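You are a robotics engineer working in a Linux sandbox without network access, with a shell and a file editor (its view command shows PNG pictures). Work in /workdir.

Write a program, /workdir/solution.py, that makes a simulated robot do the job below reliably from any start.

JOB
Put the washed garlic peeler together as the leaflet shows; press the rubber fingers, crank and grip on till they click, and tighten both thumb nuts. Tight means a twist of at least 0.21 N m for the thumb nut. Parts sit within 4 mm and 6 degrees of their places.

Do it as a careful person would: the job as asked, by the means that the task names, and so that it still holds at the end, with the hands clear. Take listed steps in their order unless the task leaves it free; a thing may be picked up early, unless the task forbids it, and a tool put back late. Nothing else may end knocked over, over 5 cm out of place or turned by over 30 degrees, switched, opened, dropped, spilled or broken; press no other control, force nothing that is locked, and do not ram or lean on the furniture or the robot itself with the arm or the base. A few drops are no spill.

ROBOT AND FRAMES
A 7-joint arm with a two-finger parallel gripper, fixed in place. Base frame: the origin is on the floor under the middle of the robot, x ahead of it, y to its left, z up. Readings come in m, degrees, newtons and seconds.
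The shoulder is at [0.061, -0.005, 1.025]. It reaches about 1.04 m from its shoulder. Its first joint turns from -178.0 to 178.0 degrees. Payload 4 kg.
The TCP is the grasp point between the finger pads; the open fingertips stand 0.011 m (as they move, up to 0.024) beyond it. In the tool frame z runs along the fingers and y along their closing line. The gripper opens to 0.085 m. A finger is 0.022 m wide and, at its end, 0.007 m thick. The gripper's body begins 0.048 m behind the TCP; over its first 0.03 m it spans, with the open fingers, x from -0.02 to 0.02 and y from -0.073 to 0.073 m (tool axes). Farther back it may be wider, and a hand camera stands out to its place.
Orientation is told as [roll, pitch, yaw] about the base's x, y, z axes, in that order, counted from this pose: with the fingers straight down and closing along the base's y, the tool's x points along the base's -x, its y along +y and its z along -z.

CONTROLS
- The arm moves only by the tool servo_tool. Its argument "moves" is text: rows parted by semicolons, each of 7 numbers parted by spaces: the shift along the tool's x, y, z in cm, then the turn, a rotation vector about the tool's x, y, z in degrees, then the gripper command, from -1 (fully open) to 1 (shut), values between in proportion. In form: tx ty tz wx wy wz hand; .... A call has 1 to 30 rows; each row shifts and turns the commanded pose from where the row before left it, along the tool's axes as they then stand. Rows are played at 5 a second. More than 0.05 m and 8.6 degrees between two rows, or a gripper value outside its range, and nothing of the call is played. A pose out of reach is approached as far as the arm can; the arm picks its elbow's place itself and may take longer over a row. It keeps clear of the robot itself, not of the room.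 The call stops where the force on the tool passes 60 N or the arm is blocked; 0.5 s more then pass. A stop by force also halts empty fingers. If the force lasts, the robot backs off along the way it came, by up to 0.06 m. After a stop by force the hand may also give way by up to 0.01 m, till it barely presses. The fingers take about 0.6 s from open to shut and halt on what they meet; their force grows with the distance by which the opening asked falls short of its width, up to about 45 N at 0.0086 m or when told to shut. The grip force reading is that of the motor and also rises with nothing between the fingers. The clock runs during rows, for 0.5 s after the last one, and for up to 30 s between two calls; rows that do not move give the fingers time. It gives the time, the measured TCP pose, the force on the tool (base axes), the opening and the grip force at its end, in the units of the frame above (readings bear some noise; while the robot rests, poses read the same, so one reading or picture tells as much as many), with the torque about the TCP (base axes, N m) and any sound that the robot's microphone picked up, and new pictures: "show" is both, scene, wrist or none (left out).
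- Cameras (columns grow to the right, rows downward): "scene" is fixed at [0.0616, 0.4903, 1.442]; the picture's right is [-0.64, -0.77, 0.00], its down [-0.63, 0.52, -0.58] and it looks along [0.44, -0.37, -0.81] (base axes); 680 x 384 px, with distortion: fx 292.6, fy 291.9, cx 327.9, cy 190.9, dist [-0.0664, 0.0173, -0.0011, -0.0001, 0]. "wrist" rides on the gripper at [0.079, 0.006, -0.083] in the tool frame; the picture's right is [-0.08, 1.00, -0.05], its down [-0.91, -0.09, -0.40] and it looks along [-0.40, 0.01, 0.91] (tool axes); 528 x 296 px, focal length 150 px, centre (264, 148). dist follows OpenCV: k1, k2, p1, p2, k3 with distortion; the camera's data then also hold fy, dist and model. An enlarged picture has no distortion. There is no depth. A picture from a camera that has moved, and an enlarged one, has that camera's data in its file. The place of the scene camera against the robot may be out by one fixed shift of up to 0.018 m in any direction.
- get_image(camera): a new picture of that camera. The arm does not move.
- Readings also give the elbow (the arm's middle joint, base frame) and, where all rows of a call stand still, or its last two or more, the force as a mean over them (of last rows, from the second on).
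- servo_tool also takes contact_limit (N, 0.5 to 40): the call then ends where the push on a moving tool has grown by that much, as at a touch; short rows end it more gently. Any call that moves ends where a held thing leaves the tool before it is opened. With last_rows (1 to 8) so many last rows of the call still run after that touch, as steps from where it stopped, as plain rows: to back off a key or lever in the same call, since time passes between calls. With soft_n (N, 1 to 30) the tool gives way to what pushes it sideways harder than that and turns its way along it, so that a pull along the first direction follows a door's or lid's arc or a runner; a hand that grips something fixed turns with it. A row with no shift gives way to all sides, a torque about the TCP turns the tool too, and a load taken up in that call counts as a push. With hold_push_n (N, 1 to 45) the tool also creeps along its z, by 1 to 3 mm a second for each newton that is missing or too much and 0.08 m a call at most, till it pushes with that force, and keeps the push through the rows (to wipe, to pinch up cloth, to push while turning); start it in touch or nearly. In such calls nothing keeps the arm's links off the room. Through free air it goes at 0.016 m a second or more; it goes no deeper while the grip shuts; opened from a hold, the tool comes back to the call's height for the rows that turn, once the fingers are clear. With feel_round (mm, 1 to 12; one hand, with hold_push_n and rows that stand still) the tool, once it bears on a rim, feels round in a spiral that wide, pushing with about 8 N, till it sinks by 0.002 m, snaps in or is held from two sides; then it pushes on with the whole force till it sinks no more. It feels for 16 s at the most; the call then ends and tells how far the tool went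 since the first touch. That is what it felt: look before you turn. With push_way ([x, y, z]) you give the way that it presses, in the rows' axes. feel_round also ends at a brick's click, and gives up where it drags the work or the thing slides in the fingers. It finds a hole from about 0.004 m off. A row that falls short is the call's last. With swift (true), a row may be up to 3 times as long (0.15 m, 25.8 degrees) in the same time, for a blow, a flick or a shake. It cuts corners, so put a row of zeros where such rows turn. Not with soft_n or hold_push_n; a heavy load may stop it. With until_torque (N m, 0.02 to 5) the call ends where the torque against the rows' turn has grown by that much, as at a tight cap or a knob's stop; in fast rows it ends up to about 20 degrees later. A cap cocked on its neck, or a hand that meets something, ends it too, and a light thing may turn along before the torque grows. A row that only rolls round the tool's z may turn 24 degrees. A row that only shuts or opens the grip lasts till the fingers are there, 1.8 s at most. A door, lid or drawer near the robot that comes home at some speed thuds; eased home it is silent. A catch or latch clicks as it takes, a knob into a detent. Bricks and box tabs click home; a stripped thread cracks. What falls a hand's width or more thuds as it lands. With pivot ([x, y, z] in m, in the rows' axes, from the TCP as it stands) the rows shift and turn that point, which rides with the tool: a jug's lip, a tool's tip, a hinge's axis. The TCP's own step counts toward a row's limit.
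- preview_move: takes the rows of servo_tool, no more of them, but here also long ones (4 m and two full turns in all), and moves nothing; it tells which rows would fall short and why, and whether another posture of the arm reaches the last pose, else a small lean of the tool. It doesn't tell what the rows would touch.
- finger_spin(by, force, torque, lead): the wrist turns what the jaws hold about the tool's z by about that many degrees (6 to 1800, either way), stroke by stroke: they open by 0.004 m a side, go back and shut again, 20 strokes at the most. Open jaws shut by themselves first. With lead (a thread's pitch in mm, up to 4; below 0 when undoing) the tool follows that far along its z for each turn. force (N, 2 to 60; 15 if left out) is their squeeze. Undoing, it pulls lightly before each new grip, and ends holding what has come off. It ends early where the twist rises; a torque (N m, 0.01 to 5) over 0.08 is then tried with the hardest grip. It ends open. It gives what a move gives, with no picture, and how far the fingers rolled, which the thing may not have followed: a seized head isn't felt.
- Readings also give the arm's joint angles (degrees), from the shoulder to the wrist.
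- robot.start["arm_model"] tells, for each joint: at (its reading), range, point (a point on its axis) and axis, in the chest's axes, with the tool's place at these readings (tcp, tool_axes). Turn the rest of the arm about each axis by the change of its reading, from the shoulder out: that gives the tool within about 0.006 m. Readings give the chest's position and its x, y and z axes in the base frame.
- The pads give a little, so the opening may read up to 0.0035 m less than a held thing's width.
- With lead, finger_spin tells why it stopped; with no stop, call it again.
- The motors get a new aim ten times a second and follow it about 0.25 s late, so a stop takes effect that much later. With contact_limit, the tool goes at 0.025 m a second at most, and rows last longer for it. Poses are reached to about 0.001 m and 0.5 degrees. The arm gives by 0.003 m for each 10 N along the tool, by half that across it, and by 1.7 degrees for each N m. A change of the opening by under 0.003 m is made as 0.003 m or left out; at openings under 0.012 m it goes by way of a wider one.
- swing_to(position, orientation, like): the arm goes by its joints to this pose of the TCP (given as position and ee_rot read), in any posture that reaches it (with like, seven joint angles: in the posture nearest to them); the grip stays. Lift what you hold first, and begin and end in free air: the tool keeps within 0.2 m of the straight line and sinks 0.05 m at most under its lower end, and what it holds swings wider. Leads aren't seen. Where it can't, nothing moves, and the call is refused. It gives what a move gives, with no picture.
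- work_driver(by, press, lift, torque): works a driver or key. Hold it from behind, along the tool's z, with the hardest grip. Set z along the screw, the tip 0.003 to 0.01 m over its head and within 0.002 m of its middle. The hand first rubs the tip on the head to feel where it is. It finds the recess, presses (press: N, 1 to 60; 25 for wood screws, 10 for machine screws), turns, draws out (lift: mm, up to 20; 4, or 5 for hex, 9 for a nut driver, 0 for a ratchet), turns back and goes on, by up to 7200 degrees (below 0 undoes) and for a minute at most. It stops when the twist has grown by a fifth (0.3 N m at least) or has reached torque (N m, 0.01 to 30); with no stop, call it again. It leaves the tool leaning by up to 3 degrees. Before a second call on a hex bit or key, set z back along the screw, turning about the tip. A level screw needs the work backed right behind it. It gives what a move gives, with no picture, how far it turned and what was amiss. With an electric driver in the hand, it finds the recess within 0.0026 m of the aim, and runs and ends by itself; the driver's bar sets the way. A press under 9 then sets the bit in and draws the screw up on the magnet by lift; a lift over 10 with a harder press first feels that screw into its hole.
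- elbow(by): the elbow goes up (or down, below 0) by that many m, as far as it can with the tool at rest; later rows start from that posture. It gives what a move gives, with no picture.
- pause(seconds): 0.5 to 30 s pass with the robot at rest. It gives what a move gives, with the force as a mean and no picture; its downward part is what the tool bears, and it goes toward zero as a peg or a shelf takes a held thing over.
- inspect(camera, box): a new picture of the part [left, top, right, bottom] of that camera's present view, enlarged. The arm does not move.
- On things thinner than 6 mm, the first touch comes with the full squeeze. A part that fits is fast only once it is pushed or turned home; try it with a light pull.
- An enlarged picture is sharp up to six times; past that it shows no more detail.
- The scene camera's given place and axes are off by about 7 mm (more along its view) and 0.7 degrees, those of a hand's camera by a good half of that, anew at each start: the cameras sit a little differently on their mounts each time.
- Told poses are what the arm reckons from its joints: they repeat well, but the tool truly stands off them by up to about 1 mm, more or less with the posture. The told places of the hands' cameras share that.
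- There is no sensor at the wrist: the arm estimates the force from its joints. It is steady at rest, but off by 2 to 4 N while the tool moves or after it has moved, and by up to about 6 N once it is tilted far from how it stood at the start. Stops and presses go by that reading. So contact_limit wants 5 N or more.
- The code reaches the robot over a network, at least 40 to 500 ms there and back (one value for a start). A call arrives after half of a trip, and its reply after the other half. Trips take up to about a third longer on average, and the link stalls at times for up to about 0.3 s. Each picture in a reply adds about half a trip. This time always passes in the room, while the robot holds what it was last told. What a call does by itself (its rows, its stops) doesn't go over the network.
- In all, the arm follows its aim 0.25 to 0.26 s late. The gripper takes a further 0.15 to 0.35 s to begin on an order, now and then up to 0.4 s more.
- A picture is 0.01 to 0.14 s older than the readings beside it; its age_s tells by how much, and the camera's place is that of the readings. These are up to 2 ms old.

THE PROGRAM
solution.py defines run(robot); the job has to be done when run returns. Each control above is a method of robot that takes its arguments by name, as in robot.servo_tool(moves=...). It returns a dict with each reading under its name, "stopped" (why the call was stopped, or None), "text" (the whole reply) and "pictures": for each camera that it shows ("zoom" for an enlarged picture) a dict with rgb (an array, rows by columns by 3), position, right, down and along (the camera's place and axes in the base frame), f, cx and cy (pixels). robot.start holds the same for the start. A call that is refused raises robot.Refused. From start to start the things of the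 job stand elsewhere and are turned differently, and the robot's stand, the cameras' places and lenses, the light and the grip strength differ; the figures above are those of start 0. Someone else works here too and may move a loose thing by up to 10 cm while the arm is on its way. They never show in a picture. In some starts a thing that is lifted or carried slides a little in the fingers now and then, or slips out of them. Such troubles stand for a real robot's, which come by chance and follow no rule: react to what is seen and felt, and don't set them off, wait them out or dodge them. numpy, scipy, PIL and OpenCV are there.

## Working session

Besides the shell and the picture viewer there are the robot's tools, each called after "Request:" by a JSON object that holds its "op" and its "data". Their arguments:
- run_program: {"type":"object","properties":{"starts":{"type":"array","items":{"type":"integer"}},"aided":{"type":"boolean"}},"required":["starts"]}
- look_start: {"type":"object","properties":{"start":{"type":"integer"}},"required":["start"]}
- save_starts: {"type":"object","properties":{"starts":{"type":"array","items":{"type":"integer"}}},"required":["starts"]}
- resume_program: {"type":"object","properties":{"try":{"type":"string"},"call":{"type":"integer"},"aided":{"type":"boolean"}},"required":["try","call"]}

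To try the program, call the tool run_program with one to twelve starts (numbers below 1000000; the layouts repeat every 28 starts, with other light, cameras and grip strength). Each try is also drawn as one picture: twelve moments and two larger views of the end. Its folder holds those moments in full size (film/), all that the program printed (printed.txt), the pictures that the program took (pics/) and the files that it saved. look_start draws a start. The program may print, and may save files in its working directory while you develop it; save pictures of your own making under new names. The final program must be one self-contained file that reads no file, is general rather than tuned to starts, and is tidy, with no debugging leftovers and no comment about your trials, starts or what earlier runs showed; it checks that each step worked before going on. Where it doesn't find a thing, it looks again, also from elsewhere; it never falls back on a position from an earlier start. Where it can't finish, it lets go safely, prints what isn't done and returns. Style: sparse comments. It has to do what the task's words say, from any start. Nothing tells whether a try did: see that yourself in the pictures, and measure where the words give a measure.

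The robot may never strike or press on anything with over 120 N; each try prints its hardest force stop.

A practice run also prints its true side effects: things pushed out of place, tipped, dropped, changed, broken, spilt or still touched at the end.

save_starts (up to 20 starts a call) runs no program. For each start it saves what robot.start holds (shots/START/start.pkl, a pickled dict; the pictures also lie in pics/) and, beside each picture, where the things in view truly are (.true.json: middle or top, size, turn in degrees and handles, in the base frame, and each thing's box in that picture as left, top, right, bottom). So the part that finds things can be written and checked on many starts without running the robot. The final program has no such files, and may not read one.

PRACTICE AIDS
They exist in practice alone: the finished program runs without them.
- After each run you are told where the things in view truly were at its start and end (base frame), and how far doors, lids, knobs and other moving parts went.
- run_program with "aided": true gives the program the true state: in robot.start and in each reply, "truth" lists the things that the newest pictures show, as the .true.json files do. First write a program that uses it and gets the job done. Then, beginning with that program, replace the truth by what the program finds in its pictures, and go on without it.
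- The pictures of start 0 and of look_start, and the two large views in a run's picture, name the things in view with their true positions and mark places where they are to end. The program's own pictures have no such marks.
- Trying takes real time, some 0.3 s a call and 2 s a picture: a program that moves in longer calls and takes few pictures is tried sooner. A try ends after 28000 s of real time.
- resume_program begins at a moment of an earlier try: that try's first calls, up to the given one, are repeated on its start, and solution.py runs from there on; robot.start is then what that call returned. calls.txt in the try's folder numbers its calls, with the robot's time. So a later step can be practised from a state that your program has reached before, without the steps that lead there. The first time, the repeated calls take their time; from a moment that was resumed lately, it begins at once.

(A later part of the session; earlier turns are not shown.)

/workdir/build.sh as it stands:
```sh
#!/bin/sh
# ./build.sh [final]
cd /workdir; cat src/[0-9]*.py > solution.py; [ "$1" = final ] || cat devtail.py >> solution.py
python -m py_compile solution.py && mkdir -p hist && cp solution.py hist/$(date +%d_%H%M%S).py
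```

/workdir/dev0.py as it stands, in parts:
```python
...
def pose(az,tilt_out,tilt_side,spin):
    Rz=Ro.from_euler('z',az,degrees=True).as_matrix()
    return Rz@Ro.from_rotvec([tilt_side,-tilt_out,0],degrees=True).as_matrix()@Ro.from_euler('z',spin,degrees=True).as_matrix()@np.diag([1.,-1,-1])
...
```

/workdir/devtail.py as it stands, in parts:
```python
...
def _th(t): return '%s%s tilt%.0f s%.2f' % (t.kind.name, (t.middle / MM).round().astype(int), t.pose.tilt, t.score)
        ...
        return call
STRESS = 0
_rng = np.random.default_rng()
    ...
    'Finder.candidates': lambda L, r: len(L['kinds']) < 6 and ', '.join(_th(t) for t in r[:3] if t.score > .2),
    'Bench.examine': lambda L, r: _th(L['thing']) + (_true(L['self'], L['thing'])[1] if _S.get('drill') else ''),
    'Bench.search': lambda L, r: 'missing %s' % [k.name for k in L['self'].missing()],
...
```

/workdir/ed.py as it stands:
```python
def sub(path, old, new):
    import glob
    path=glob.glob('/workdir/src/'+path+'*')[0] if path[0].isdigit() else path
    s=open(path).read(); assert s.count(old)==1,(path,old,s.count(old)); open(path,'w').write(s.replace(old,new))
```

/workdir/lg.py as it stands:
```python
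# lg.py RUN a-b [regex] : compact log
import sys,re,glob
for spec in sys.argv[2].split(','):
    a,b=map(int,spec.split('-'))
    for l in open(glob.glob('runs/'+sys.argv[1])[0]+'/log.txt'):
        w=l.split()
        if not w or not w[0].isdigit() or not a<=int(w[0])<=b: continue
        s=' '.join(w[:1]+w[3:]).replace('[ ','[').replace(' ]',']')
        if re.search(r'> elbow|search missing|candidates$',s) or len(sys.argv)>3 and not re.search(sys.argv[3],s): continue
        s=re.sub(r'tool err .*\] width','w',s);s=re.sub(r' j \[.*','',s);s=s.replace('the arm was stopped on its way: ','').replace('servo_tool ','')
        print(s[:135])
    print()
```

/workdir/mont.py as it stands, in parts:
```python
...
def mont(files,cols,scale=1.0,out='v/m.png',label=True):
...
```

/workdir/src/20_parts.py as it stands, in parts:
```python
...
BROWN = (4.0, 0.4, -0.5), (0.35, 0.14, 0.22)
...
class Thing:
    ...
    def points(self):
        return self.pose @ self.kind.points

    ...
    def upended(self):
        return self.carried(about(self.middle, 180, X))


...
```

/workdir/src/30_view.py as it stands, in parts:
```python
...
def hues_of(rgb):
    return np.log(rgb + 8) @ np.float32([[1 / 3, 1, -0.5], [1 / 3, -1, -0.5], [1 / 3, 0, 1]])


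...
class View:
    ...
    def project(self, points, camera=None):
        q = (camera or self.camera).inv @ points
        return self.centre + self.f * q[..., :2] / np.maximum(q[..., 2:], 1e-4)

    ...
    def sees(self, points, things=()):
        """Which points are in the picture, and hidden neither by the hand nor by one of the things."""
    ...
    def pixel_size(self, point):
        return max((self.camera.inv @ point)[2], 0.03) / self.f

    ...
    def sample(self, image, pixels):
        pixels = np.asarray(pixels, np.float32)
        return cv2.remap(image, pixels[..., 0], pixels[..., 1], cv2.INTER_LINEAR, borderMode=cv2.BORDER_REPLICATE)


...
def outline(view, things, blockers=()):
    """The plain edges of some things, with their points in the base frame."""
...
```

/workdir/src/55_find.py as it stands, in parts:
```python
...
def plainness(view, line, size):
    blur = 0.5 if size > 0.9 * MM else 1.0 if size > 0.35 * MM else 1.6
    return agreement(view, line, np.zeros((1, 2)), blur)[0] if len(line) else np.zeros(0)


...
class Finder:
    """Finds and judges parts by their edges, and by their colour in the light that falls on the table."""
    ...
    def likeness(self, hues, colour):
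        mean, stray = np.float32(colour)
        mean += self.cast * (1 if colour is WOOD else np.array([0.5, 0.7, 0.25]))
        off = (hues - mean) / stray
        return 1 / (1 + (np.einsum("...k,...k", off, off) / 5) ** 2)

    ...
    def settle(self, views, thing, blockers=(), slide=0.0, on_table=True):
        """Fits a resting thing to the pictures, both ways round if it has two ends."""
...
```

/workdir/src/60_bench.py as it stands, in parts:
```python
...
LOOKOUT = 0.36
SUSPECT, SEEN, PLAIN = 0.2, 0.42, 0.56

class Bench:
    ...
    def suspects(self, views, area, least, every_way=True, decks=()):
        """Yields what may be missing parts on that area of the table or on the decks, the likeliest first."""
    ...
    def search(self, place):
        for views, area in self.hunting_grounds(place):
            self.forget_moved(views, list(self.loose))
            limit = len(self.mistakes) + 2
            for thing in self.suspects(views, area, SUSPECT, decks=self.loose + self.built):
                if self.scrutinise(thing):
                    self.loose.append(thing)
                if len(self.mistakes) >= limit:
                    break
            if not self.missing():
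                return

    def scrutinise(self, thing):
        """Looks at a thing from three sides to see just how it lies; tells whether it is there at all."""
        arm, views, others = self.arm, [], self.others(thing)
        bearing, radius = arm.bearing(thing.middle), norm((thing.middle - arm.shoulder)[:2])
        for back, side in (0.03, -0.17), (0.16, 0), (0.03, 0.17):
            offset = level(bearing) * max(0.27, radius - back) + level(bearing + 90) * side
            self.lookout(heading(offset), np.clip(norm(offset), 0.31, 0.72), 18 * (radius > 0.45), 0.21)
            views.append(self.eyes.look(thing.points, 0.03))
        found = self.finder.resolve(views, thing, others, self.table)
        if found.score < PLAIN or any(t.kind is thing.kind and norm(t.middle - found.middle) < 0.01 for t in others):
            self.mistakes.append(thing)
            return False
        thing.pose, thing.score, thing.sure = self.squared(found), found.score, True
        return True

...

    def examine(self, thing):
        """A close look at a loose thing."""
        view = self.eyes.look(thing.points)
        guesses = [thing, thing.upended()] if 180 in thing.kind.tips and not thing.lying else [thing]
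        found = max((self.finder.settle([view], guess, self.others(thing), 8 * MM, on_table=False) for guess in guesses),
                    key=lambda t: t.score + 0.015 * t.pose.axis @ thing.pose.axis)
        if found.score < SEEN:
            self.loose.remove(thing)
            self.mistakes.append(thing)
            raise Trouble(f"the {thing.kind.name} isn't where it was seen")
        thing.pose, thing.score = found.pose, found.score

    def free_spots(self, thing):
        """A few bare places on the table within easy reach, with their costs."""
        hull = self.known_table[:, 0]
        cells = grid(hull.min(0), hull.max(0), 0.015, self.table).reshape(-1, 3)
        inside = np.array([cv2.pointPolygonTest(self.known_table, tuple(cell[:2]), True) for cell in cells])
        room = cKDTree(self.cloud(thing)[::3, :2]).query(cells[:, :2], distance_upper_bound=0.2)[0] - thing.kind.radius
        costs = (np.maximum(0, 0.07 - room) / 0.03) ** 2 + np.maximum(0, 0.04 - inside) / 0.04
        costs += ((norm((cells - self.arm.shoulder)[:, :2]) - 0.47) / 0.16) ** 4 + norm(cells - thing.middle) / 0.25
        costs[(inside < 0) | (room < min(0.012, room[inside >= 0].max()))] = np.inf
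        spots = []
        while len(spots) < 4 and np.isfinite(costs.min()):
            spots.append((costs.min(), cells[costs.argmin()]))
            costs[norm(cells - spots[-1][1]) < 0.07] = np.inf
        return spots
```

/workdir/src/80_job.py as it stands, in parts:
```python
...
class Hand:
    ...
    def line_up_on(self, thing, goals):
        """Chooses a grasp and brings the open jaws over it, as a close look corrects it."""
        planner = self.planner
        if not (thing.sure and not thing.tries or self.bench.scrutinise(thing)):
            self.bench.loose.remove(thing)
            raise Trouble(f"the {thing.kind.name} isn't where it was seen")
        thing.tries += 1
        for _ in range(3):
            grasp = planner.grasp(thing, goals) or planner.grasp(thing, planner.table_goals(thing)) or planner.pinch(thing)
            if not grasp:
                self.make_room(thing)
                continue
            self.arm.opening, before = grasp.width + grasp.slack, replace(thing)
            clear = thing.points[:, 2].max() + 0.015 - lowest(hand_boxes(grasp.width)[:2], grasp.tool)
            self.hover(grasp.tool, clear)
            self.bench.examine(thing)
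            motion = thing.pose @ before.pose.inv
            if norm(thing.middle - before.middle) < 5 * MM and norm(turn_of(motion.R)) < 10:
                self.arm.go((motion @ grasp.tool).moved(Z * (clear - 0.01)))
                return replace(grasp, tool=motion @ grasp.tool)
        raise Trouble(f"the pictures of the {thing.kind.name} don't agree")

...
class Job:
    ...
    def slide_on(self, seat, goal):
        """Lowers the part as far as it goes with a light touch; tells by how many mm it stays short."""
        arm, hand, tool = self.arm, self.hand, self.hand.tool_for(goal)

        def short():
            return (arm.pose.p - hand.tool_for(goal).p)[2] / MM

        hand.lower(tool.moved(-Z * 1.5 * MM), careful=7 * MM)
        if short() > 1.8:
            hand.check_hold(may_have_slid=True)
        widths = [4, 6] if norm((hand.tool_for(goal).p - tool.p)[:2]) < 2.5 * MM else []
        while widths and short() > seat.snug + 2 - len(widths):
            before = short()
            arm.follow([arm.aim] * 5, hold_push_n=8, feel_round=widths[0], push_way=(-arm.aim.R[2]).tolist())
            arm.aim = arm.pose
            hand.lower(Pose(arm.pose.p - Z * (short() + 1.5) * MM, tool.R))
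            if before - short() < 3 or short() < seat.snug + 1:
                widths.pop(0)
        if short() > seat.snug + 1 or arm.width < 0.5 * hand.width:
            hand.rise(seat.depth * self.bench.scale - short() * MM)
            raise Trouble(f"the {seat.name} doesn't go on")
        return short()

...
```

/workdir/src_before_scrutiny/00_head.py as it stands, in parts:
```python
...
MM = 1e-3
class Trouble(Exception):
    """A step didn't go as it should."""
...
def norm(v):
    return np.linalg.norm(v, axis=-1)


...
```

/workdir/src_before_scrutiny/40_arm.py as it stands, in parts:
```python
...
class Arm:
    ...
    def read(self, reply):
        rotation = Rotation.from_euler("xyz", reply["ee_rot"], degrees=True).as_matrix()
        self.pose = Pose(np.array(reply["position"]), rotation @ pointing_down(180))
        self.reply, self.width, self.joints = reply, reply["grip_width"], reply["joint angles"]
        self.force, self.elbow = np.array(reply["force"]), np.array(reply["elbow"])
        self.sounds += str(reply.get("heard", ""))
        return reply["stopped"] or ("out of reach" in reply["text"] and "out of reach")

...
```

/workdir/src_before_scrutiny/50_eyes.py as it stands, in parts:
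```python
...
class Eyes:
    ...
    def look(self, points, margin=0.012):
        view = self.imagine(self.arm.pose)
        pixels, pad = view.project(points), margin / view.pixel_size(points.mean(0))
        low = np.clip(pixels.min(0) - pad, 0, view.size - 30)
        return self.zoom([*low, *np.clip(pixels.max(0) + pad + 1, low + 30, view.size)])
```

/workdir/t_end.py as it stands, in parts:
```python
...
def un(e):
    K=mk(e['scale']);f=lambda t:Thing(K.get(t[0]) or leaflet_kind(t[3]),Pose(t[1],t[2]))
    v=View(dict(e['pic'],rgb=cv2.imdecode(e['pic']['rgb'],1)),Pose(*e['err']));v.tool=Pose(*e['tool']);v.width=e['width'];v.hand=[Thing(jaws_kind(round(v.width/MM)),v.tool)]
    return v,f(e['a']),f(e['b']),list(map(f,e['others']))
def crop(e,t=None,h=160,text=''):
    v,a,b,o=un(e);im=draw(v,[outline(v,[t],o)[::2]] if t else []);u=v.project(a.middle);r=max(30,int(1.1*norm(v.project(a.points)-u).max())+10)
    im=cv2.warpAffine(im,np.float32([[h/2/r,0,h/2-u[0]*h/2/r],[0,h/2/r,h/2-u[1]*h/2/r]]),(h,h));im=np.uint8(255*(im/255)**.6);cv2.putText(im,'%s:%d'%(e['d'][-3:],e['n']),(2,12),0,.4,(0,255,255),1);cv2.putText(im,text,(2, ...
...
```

```bash
cd /workdir && python - <<'E'
import glob,re,collections,numpy as np
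np.set_printoptions(precision=2,suppress=True,linewidth=200)
for pat in 'examine','take_stock':
    R=collections.defaultdict(list)
    for f in glob.glob('runs/02[69]_*/log.txt'):
        for l in open(f):
            if ' %s '%pat in l:
                for k,s in re.findall(r'(\w+)\[[-\d ]*\] tilt\d+ s([\d.]+)',l): R[k].append(float(s))
    for k,s in R.items(): print(pat,k,len(s),np.sort(s)[:7],np.median(s))
E
grep -h "press_on" runs/029_*/log.txt | awk '{print $NF}' | sort -n | tr '\n' ' '; echo; grep -h "glance" runs/029_*/log.txt | awk '{print $5,$NF}' | sort -k2 | head -12 | tr '\n' ';'; python lg.py 029_start191 0-2000 'TROUBLE|reach'
```

```text
examine pan 25 [0.63 0.78 0.8  0.81 0.81 0.81 0.81] 0.84
examine collar 25 [0.74 0.76 0.78 0.84 0.86 0.86 0.89] 0.92
examine rotor 27 [0.83 0.83 0.83 0.84 0.85 0.86 0.86] 0.87
examine finger 362 [0.86 0.86 0.87 0.88 0.88 0.88 0.88] 0.96
examine drum 24 [0.74 0.77 0.77 0.8  0.8  0.81 0.82] 0.85
examine lid 32 [0.77 0.78 0.82 0.82 0.82 0.84 0.84] 0.925
examine bush 33 [0.64 0.64 0.69 0.7  0.76 0.78 0.79] 0.89
examine stopper 24 [0.66 0.92 0.94 0.96 0.97 0.97 0.97] 0.98
examine nut 70 [0.77 0.78 0.79 0.8  0.81 0.82 0.82] 0.92
examine crank 32 [0.69 0.76 0.78 0.8  0.82 0.82 0.82] 0.86
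examine grip 51 [0.43 0.56 0.59 0.61 0.63 0.68 0.75] 0.88
take_stock stopper 37 [0.81 0.89 0.91 0.91 0.91 0.91 0.92] 0.95
take_stock collar 27 [0.66 0.7  0.74 0.74 0.74 0.74 0.75] 0.84
take_stock lid 27 [0.89 0.9  0.91 0.91 0.91 0.91 0.92] 0.93
take_stock finger 162 [0.78 0.78 0.79 0.79 0.8  0.8  0.8 ] 0.86
take_stock rotor 27 [0.77 0.78 0.79 0.8  0.81 0.81 0.81] 0.85
take_stock grip 34 [0.43 0.5  0.5  0.55 0.56 0.56 0.6 ] 0.825
take_stock nut 74 [0.74 0.76 0.76 0.76 0.77 0.77 0.77] 0.84
take_stock crank 37 [0.66 0.67 0.67 0.7  0.7  0.71 0.72] 0.76
take_stock drum 27 [0.72 0.74 0.75 0.76 0.77 0.77 0.77] 0.81
take_stock bush 32 [0.56 0.57 0.58 0.59 0.59 0.6  0.64] 0.735
take_stock pan 27 [0.62 0.66 0.66 0.68 0.69 0.69 0.7 ] 0.76
take_stock leaflet 37 [0.55 0.69 0.76 0.76 0.78 0.8  0.81] 0.89
-2.1] -1.7] -1.0] -0.9] -0.8] -0.8] -0.8] -0.5] -0.4] -0.4] -0.3] -0.3] -0.3] -0.2] -0.1] -0.1] -0.0] 0.0] 0.1] 0.1] 0.2] 0.3] 0.3] 0.8] 
True 0.60;True 0.69;True 0.70;True 0.71;True 0.74;True 0.75;True 0.75;True 0.75;True 0.76;True 0.77;True 0.78;True 0.79;221 > {} z809.7 F [0.6, 1.3, 2.0] w29.3 out of reach, approached as far as the arm can: row 11 (row 11: the arm would meet the robot's 
223 > {} z808.8 F [0.9, 2.5, 2.1] w29.3 out of reach, approached as far as the arm can: row 1 (row 1: the arm would meet the robot's bo
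225 TROUBLE out of reach
```

```bash
cd /workdir && python lg.py 029_start191 216-232; cat jj.py; python jj.py 029 191:218-226;  grep -h "examine grip.*s0\.[456]" runs/02[69]_*/log.txt; grep -l "examine grip.*s0\.[456]" runs/02[69]_*/log.txt
```

```text
216 press way [-4.4 -0. -15.] now [1.3 1.7 -1.7] [-0.1 -0.2 -0.1] F [0.4 2.2 2.9]
218 mount finger cpu 23 ======
220 grasp cost 3.0 att [-48. -36. 0. -53.] w15 r0.36
221 > {} z809.7 F [0.6, 1.3, 2.0] w29.3 out of reach, approached as far as the arm can: row 11 (row 11: the arm would meet the robot's 
223 > {} z808.8 F [0.9, 2.5, 2.1] w29.3 out of reach, approached as far as the arm can: row 1 (row 1: the arm would meet the robot's bo
225 TROUBLE out of reach
228 grasp cost 10.1 att [-22. 21. 0. 46.] w15 r0.24
231 examine finger[280 93 750] tilt89 s0.97
231 grasp cost 3.0 att [-33. 31. 0. 47.] w15 r0.25

from lib import *
for a in sys.argv[2:]:
    r,ns=a.split(':');d=glob.glob('runs/%s_start%s'%(sys.argv[1],r))[0];rec=record(d);arm=Arm(Fake(rec));x,y=map(int,ns.split('-'))
    for n in range(x,y+1):
        c=rec[n]
        if c[0] in('inspect','get_image'): continue
        st=arm.read(c[2]);p=arm.pose
        print(r,n,c[0][:5],c[1].get('moves','').count(';')+1,'b%.0f r%.2f z%.2f'%(arm.bearing(p.p),norm((p.p-arm.shoulder)[:2]),p.p[2]-arm.shoulder[2]),arm.attitude(p).round().astype(int)[[0,1,3]],np.round(arm.joints).astype(int),'X'*bool(st))
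191 218 servo 3 b-2 r0.43 z-0.17 [ -3  -3 121] [-13  30 -17 109  17  41 104] 
191 219 servo 14 b29 r0.37 z-0.07 [0 0 0] [ 24  15  -6 107   2  58  -2] 
191 221 servo 12 b31 r0.36 z-0.22 [-46 -34 -51] [ 109   61   45  136   76   18 -174] X
191 222 elbow 1 b32 r0.36 z-0.22 [-46 -34 -51] [ 108   60   44  136   76   20 -175] X
191 223 servo 2 b32 r0.36 z-0.22 [-46 -35 -51] [ 109   61   45  136   77   19 -176] X
191 224 elbow 1 b32 r0.36 z-0.22 [-46 -35 -51] [ 109   61   45  136   77   19 -176] X
191 225 servo 12 b29 r0.37 z-0.07 [0 0 0] [  8  17 -28 107  10  58 -11] 
191 226 servo 3 b29 r0.37 z-0.02 [0 0 0] [  7  14 -28 101   8  67  -8] 
 616 1217.5 p145 examine grip[518 -49 751] tilt90 s0.61
 650 1218.8 p149 examine grip[877  93 749] tilt90 s0.63
 677 1359.5 p160 examine grip[836 337 759] tilt90 s0.68
 700 1589.7 p168 examine grip[922 200 745] tilt90 s0.59
 729 1385.8 p170 examine grip[744 251 753] tilt90 s0.43
 671 1320.9 p159 examine grip[803 218 749] tilt90 s0.56
runs/026_start155/log.txt
runs/026_start168/log.txt
runs/026_start169/log.txt
runs/026_start171/log.txt
runs/029_start189/log.txt
runs/029_start195/log.txt
```

```bash
cd /workdir && export OMP_NUM_THREADS=1 && python lg.py 029_start189 724-745; python lg.py 029_start195 667-686; python - <<'E'
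from t_end import *
es=sorted([e for e in E if e['a'][0]=='grip'],key=lambda e:e['s'][0])[:12]
out=[]
for e in es:
    v,a,b,o=un(e);F=Finder.__new__(Finder);F.cast=e['cast'];l=outline(v,[a],o);p=a.points[v.sees(a.points,o)];h=hues_of(v.sample(v.rgb,v.project(p)[None]))
    print(e['d'][-3:],e['n'],'edge %.2f like %.2f'%(plainness(v,l,v.pixel_size(a.middle)).mean(),F.likeness(h,BROWN).mean()),np.median(h[0],0)-F.cast*[.5,.7,.25])
    out.append(crop(e,a,200,'%.2f'%e['s'][0]))
mont(out,6,1,label=False)
E
```

```text
724 press_on end [-1.7]
724 mount crank cpu 64 ======
726 grasp cost 9.3 att [12. -10. 0. 51.] w26 r0.73
729 examine grip[744 251 753] tilt90 s0.43
733 check_hold grip change [0. 0. 0.] [0. 0. 0.] score 0.25 w 27.6
734 fetch grip w 27.6/26.0
738 check_hold grip* change [0. 0. 0.] [0. 0. 0.] score 0.62 w 27.6
742 set_down grip[583 184 753] tilt90 s0.00 att [-15. 2. 0. -99.]

668 grasp cost 5.7 att [47. -22. 0. 65.] w25 r0.76
671 examine grip[803 218 749] tilt90 s0.56
675 check_hold grip change [0.4 -0.1 0.8] [0.1 -0.8 -0.] score 0.86 w 24.5
676 fetch grip w 24.5/24.7
680 check_hold grip* change [0. 0. 0.] [0. 0. 0.] score 0.91 w 24.5
684 set_down grip[601 151 754] tilt0 s0.00 att [-36. 11. 0. 73.]
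684 grasp cost 0.0 att [0. -0. 0. -16.] w25 r0.56
686 examine grip[601 151 753] tilt0 s0.92

189 729 edge 0.42 like 0.73 [ 3.9   0.29 -0.53]
186 293 edge 0.62 like 0.39 [ 4.27  0.07 -0.23]
186 276 edge 0.74 like 0.35 [ 4.1   0.1  -0.28]
185 273 edge 0.79 like 0.49 [ 3.45  0.31 -0.45]
185 252 edge 0.89 like 0.43 [ 3.33  0.38 -0.56]
155 616 edge 0.87 like 0.47 [ 3.34  0.33 -0.57]
171 700 edge 0.72 like 0.73 [ 3.68  0.23 -0.57]
174 868 edge 0.76 like 0.79 [ 3.63  0.32 -0.68]
196 859 edge 0.76 like 0.83 [ 3.53  0.39 -0.44]
174 827 edge 0.82 like 0.64 [ 3.48  0.33 -0.71]
200 708 edge 0.78 like 0.73 [ 3.61  0.34 -0.69]
172 796 edge 0.78 like 0.87 [ 3.68  0.31 -0.45]
```

View /workdir/v/m.png

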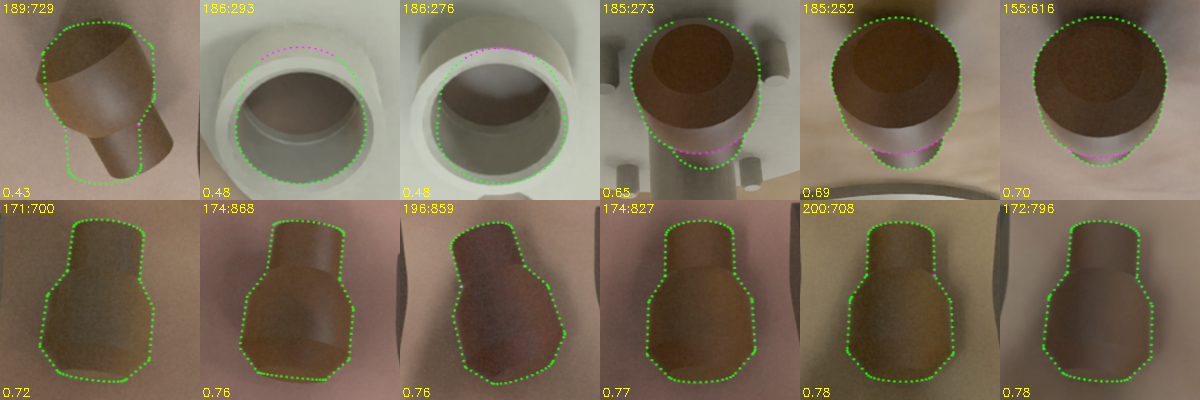

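```bash
cd /workdir && export OMP_NUM_THREADS=1 && python - <<'E'
from ed import sub
s=open('src/60_bench.py').read()
a=s.index('    def examine(self');b=s.index('    def free_spots(')
s=s[:a]+'''    def examine(self, thing, least):
        """Corrects a loose thing's pose by a close look; tells whether that shows it plainly enough."""
        def worth(guess):
            explained = np.log(1 + len(outline(view, [guess], others)))
            return guess.score + 0.12 * explained + 0.015 * guess.pose.axis @ thing.pose.axis

        view, others = self.eyes.look(thing.points), self.others(thing)
        guesses = [thing, thing.upended()] if 180 in thing.kind.tips and not thing.lying else [thing]
        found = max((self.finder.settle([view], guess, others, 8 * MM, on_table=False) for guess in guesses), key=worth)
        if found.score > least:
            thing.pose, thing.score = found.pose, found.score
        return found.score > least

'''+s[b:]
open('src/60_bench.py','w').write(s)
sub('60','SUSPECT, SEEN, PLAIN = 0.2, 0.42, 0.56','SUSPECT, SEEN, PLAIN, CERTAIN = 0.2, 0.42, 0.56, 0.7')
sub('80','''        planner = self.planner
        if not (thing.sure and not thing.tries or self.bench.scrutinise(thing)):
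            self.bench.loose.remove(thing)
            raise Trouble(f"the {thing.kind.name} isn't where it was seen")
        thing.tries += 1
        for _ in range(3):
            grasp =''','''        bench, planner, least = self.bench, self.planner, CERTAIN
        thing.sure, thing.tries = thing.sure and not thing.tries, thing.tries + 1
        for _ in range(4):
            if not thing.sure:
                if not bench.scrutinise(thing):
                    break
                least = SEEN
            grasp =''')
sub('80','''            self.bench.examine(thing)
            motion = thing.pose @ before.pose.inv
            if norm(''','''            thing.sure = bench.examine(thing, least)
            motion = thing.pose @ before.pose.inv
            if thing.sure and norm(''')
sub('80','''        raise Trouble(f"the pictures of the {thing.kind.name} don't agree")''','''        bench.loose.remove(thing)
        bench.mistakes.append(thing)
        raise Trouble(f"the {thing.kind.name} isn't where it was seen")''')
sub('60','''            limit = len(self.mistakes) + 2
            for thing in self.suspects(views, area, SUSPECT, decks=self.loose + self.built):
                if self.scrutinise(thing):
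                    self.loose.append(thing)
''','''            limit = len(self.mistakes) + 2
            for thing in self.suspects(views, area, SUSPECT, decks=self.loose + self.built):
                (self.loose if self.scrutinise(thing) else self.mistakes).append(thing)
''')
sub('60','''            self.mistakes.append(thing)
            return False
        thing.pose, thing.score, thing.sure''','''            return False
        thing.pose, thing.score, thing.sure''')
sub('80','''        if short() > seat.snug + 1 or arm.width < 0.5 * hand.width:
''','''        if short() > seat.snug + 1 or norm((arm.pose.p - tool.p)[:2]) > 7.5 * MM or arm.width < 0.5 * hand.width:
''')
sub('devtail.py',"""'Bench.examine': lambda L, r: _th(L['thing']) +""","""'Bench.examine': lambda L, r: _th(L['found']) + ' WEAK' * (not r) +""")
E
grep -h "feel_round" runs/02[5-9]_*/log.txt | sed 's/.*feel_round/fr/; s/the tool went since the first touch//' | cut -c1-110 | awk '{print}' | head -70
```

```text
fr': 4} z876.6 F [-0.5, -1.8, 3.2] w26.9 : [-0.0004, -0.0001, -0.0062] | stopped in row 5: it sank and bears a
fr': 4} z862.6 F [-0.8, 1.1, -0.6] w24.0 : [-0.0001, 0.0013, -0.002] | stopped in row 5: it sank and bears aga
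fr': 4} z876.2 F [-1.0, -4.3, -0.6] w27.6 : [-0.0008, 0.0001, -0.0087] | stopped in row 5: it sank and bears a
fr': 4} z875.3 F [0.2, -5.0, 4.2] w26.8 : [0.0001, 0.0002, -0.0007]
fr': 4} z864.6 F [1.1, 2.6, 1.8] w26.0 : [-0.0005, -0.0001, -0.0074] | stopped in row 5: it sank and bears aga
fr': 4} z865.0 F [-1.0, -0.7, -1.2] w26.4 : [-0.0002, 0.0002, -0.0075] | stopped in row 5: it sank and bears a
fr': 4} z842.8 F [0.3, 2.4, 1.0] w3.7 : [-0.0054, -0.0042, -0.0101] | stopped in row 5: it sank and bears agai
fr': 4} z869.5 F [-3.1, -8.5, 6.8] w25.3 : [-0.0023, 0.0001, -0.0007]
fr': 4} z868.9 F [0.9, 1.2, 0.3] w25.3 : [-0.0027, 0.0013, -0.0093] | stopped in row 5: it sank and bears agai
fr': 4} z873.3 F [0.2, -2.3, 9.5] w11.2 : [-0.0034, 0.0004, -0.0009]
fr': 6} z872.6 F [2.0, 0.4, 7.7] w11.2 : [-0.0001, -0.0058, -0.0006]
fr': 4} z871.8 F [-1.1, -0.8, 2.3] w11.2 : [-0.0007, -0.0044, -0.023] | stopped in row 5: it sank and bears ag
fr': 6} z871.7 F [0.9, -3.7, 8.8] w11.2 : [-0.0033, -0.0011, -0.0003]
fr': 4} z868.9 F [-0.4, 0.9, 2.1] w26.1 : [-0.0005, -0.0001, -0.0067] | stopped in row 5: it sank and bears ag
fr': 4} z864.8 F [-1.0, 1.6, 1.0] w24.0 : [-0.0023, 0.0, -0.0275] | stopped in row 5: it sank and bears again,
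fr': 4} z894.4 F [-0.4, 2.8, 0.2] w25.2 : [-0.0032, -0.0014, -0.0094] | stopped in row 5: it sank and bears ag
fr': 6} z869.3 F [1.8, 1.6, 2.4] w24.8 : [-0.0014, -0.0004, -0.0243] | stopped in row 5: it sank and bears aga
fr': 4} z904.2 F [-0.7, 0.8, 9.3] w24.8 : [0.0009, -0.0004, 0.0]
fr': 6} z904.5 F [-3.5, 3.3, 7.5] w24.8 : [0.0062, -0.0007, 0.0002]
fr': 4} z870.7 F [-0.9, 0.2, 0.4] w27.2 : [-0.0008, -0.0002, -0.0084] | stopped in row 5: it sank and bears ag
fr': 4} z860.4 F [-0.7, -0.9, -0.6] w26.0 : [-0.0004, 0.0001, -0.0076] | stopped in row 5: it sank and bears a
fr': 4} z863.3 F [0.7, -0.6, -0.3] w25.9 : [-0.0007, 0.0, -0.0085] | stopped in row 5: it sank and bears again
fr': 4} z862.2 F [0.8, -0.7, 0.8] w26.9 : [-0.0006, 0.0002, -0.0084] | stopped in row 5: it sank and bears aga
fr': 4} z891.0 F [-1.1, -0.5, 9.8] w25.7 : [-0.0007, 0.0002, -0.0002]
fr': 6} z890.7 F [0.4, -4.1, 9.1] w25.7 : [-0.0068, 0.0011, -0.0001]
fr': 4} z890.2 F [-0.6, -1.7, 8.0] w25.7 : [0.0001, 0.0, -0.0004]
fr': 6} z889.8 F [-5.7, -0.4, 9.1] w25.7 : [0.001, 0.0063, -0.0003]
fr': 4} z890.2 F [2.2, -3.4, 8.5] w25.1 : [-0.0007, 0.0008, -0.0004]
fr': 6} z890.0 F [-4.4, 0.6, 7.9] w25.1 : [0.0007, 0.0062, -0.0002]
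fr': 4} z889.4 F [0.5, -0.3, 8.4] w25.1 : [-0.0005, 0.0005, -0.0003]
fr': 6} z889.1 F [-4.8, 0.5, 8.2] w25.1 : [0.0015, 0.006, -0.0003]
fr': 4} z869.0 F [-0.4, 0.4, 1.3] w26.0 : [-0.0005, -0.0003, -0.0069] | stopped in row 5: it sank and bears ag
fr': 4} z868.8 F [1.6, 1.6, 2.0] w26.0 : [-0.0011, -0.0001, -0.0073] | stopped in row 5: it sank and bears aga
fr': 4} z871.4 F [0.3, 0.2, 0.6] w26.1 : [-0.0013, 0.0003, -0.0068] | stopped in row 5: it sank and bears agai
fr': 4} z826.2 F [3.2, -3.1, 6.3] w12.9 : [0.0003, -0.0001, -0.0002]
fr': 6} z819.1 F [2.5, -0.5, 1.6] w15.0 : [-0.0012, 0.0089, -0.007] | stopped in row 5: it sank and bears agai
fr': 4} z828.2 F [0.8, 2.7, 8.4] w12.2 : [-0.0004, 0.0013, -0.0001]
fr': 6} z828.1 F [1.1, -5.4, 7.7] w12.2 : [-0.0038, 0.0047, 0.0001]
fr': 4} z827.9 F [0.8, 4.5, 8.9] w12.2 : [-0.0001, 0.0014, -0.0004]
fr': 6} z828.0 F [-0.7, 0.2, 9.2] w12.2 : [0.0032, 0.0068, 0.0003]
fr': 4} z827.6 F [0.2, 3.3, 7.5] w12.2 : [0.0003, 0.0016, -0.0001]
fr': 6} z827.6 F [1.6, -5.9, 9.8] w12.2 : [-0.0057, 0.0033, -0.0001]
fr': 4} z827.0 F [1.0, -0.7, 7.6] w12.9 : [0.0004, -0.0007, -0.0001]
fr': 6} z827.6 F [0.1, -6.3, 7.2] w12.9 : [0.0002, 0.0057, 0.0003]
fr': 4} z827.0 F [0.1, 0.1, 7.2] w12.9 : [0.0005, -0.0007, -0.0001]
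fr': 6} z819.8 F [1.0, 0.6, 0.5] w15.0 : [-0.0037, 0.0085, -0.0071] | stopped in row 5: it sank and bears agai
fr': 4} z827.6 F [0.9, -2.7, 7.4] w12.2 : [-0.0002, -0.0014, -0.0001]
fr': 6} z822.5 F [2.3, 1.0, -0.2] w13.9 : [-0.0031, -0.009, -0.005] | stopped in row 5: it sank and bears agai
fr': 4} z820.4 F [0.4, 1.1, 0.5] w14.3 : [0.0, 0.0088, -0.007] | stopped in row 5: it sank and bears again, or
fr': 4} z867.6 F [-0.9, 0.9, 2.6] w27.2 : [-0.0011, 0.0, -0.0084] | stopped in row 5: it sank and bears again,
fr': 4} z867.5 F [-0.5, 0.2, 2.8] w26.8 : [-0.0004, -0.0006, -0.0077] | stopped in row 5: it sank and bears ag
fr': 4} z879.8 F [-0.9, 1.9, 2.5] w27.2 : [-0.0006, 0.0001, -0.0073] | stopped in row 5: it sank and bears aga
fr': 4} z879.1 F [-5.0, -3.3, 10.7] w27.6 : [-0.0002, 0.0, -0.0008]
fr': 4} z863.6 F [-5.4, 5.1, 6.7] w24.8 : [0.0009, 0.0005, -0.0031]
fr': 4} z859.7 F [-0.3, -0.1, 0.8] w25.9 : [-0.0012, -0.0009, -0.0085] | stopped in row 5: it sank and bears a
fr': 4} z863.2 F [-1.2, -1.5, 0.7] w26.1 : [-0.001, -0.0003, -0.0089] | stopped in row 5: it sank and bears ag
```

```bash
cd /workdir && sed -i 's/^STRESS = 0/STRESS = 1/' devtail.py && ./build.sh
```

```text
(no output)
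```

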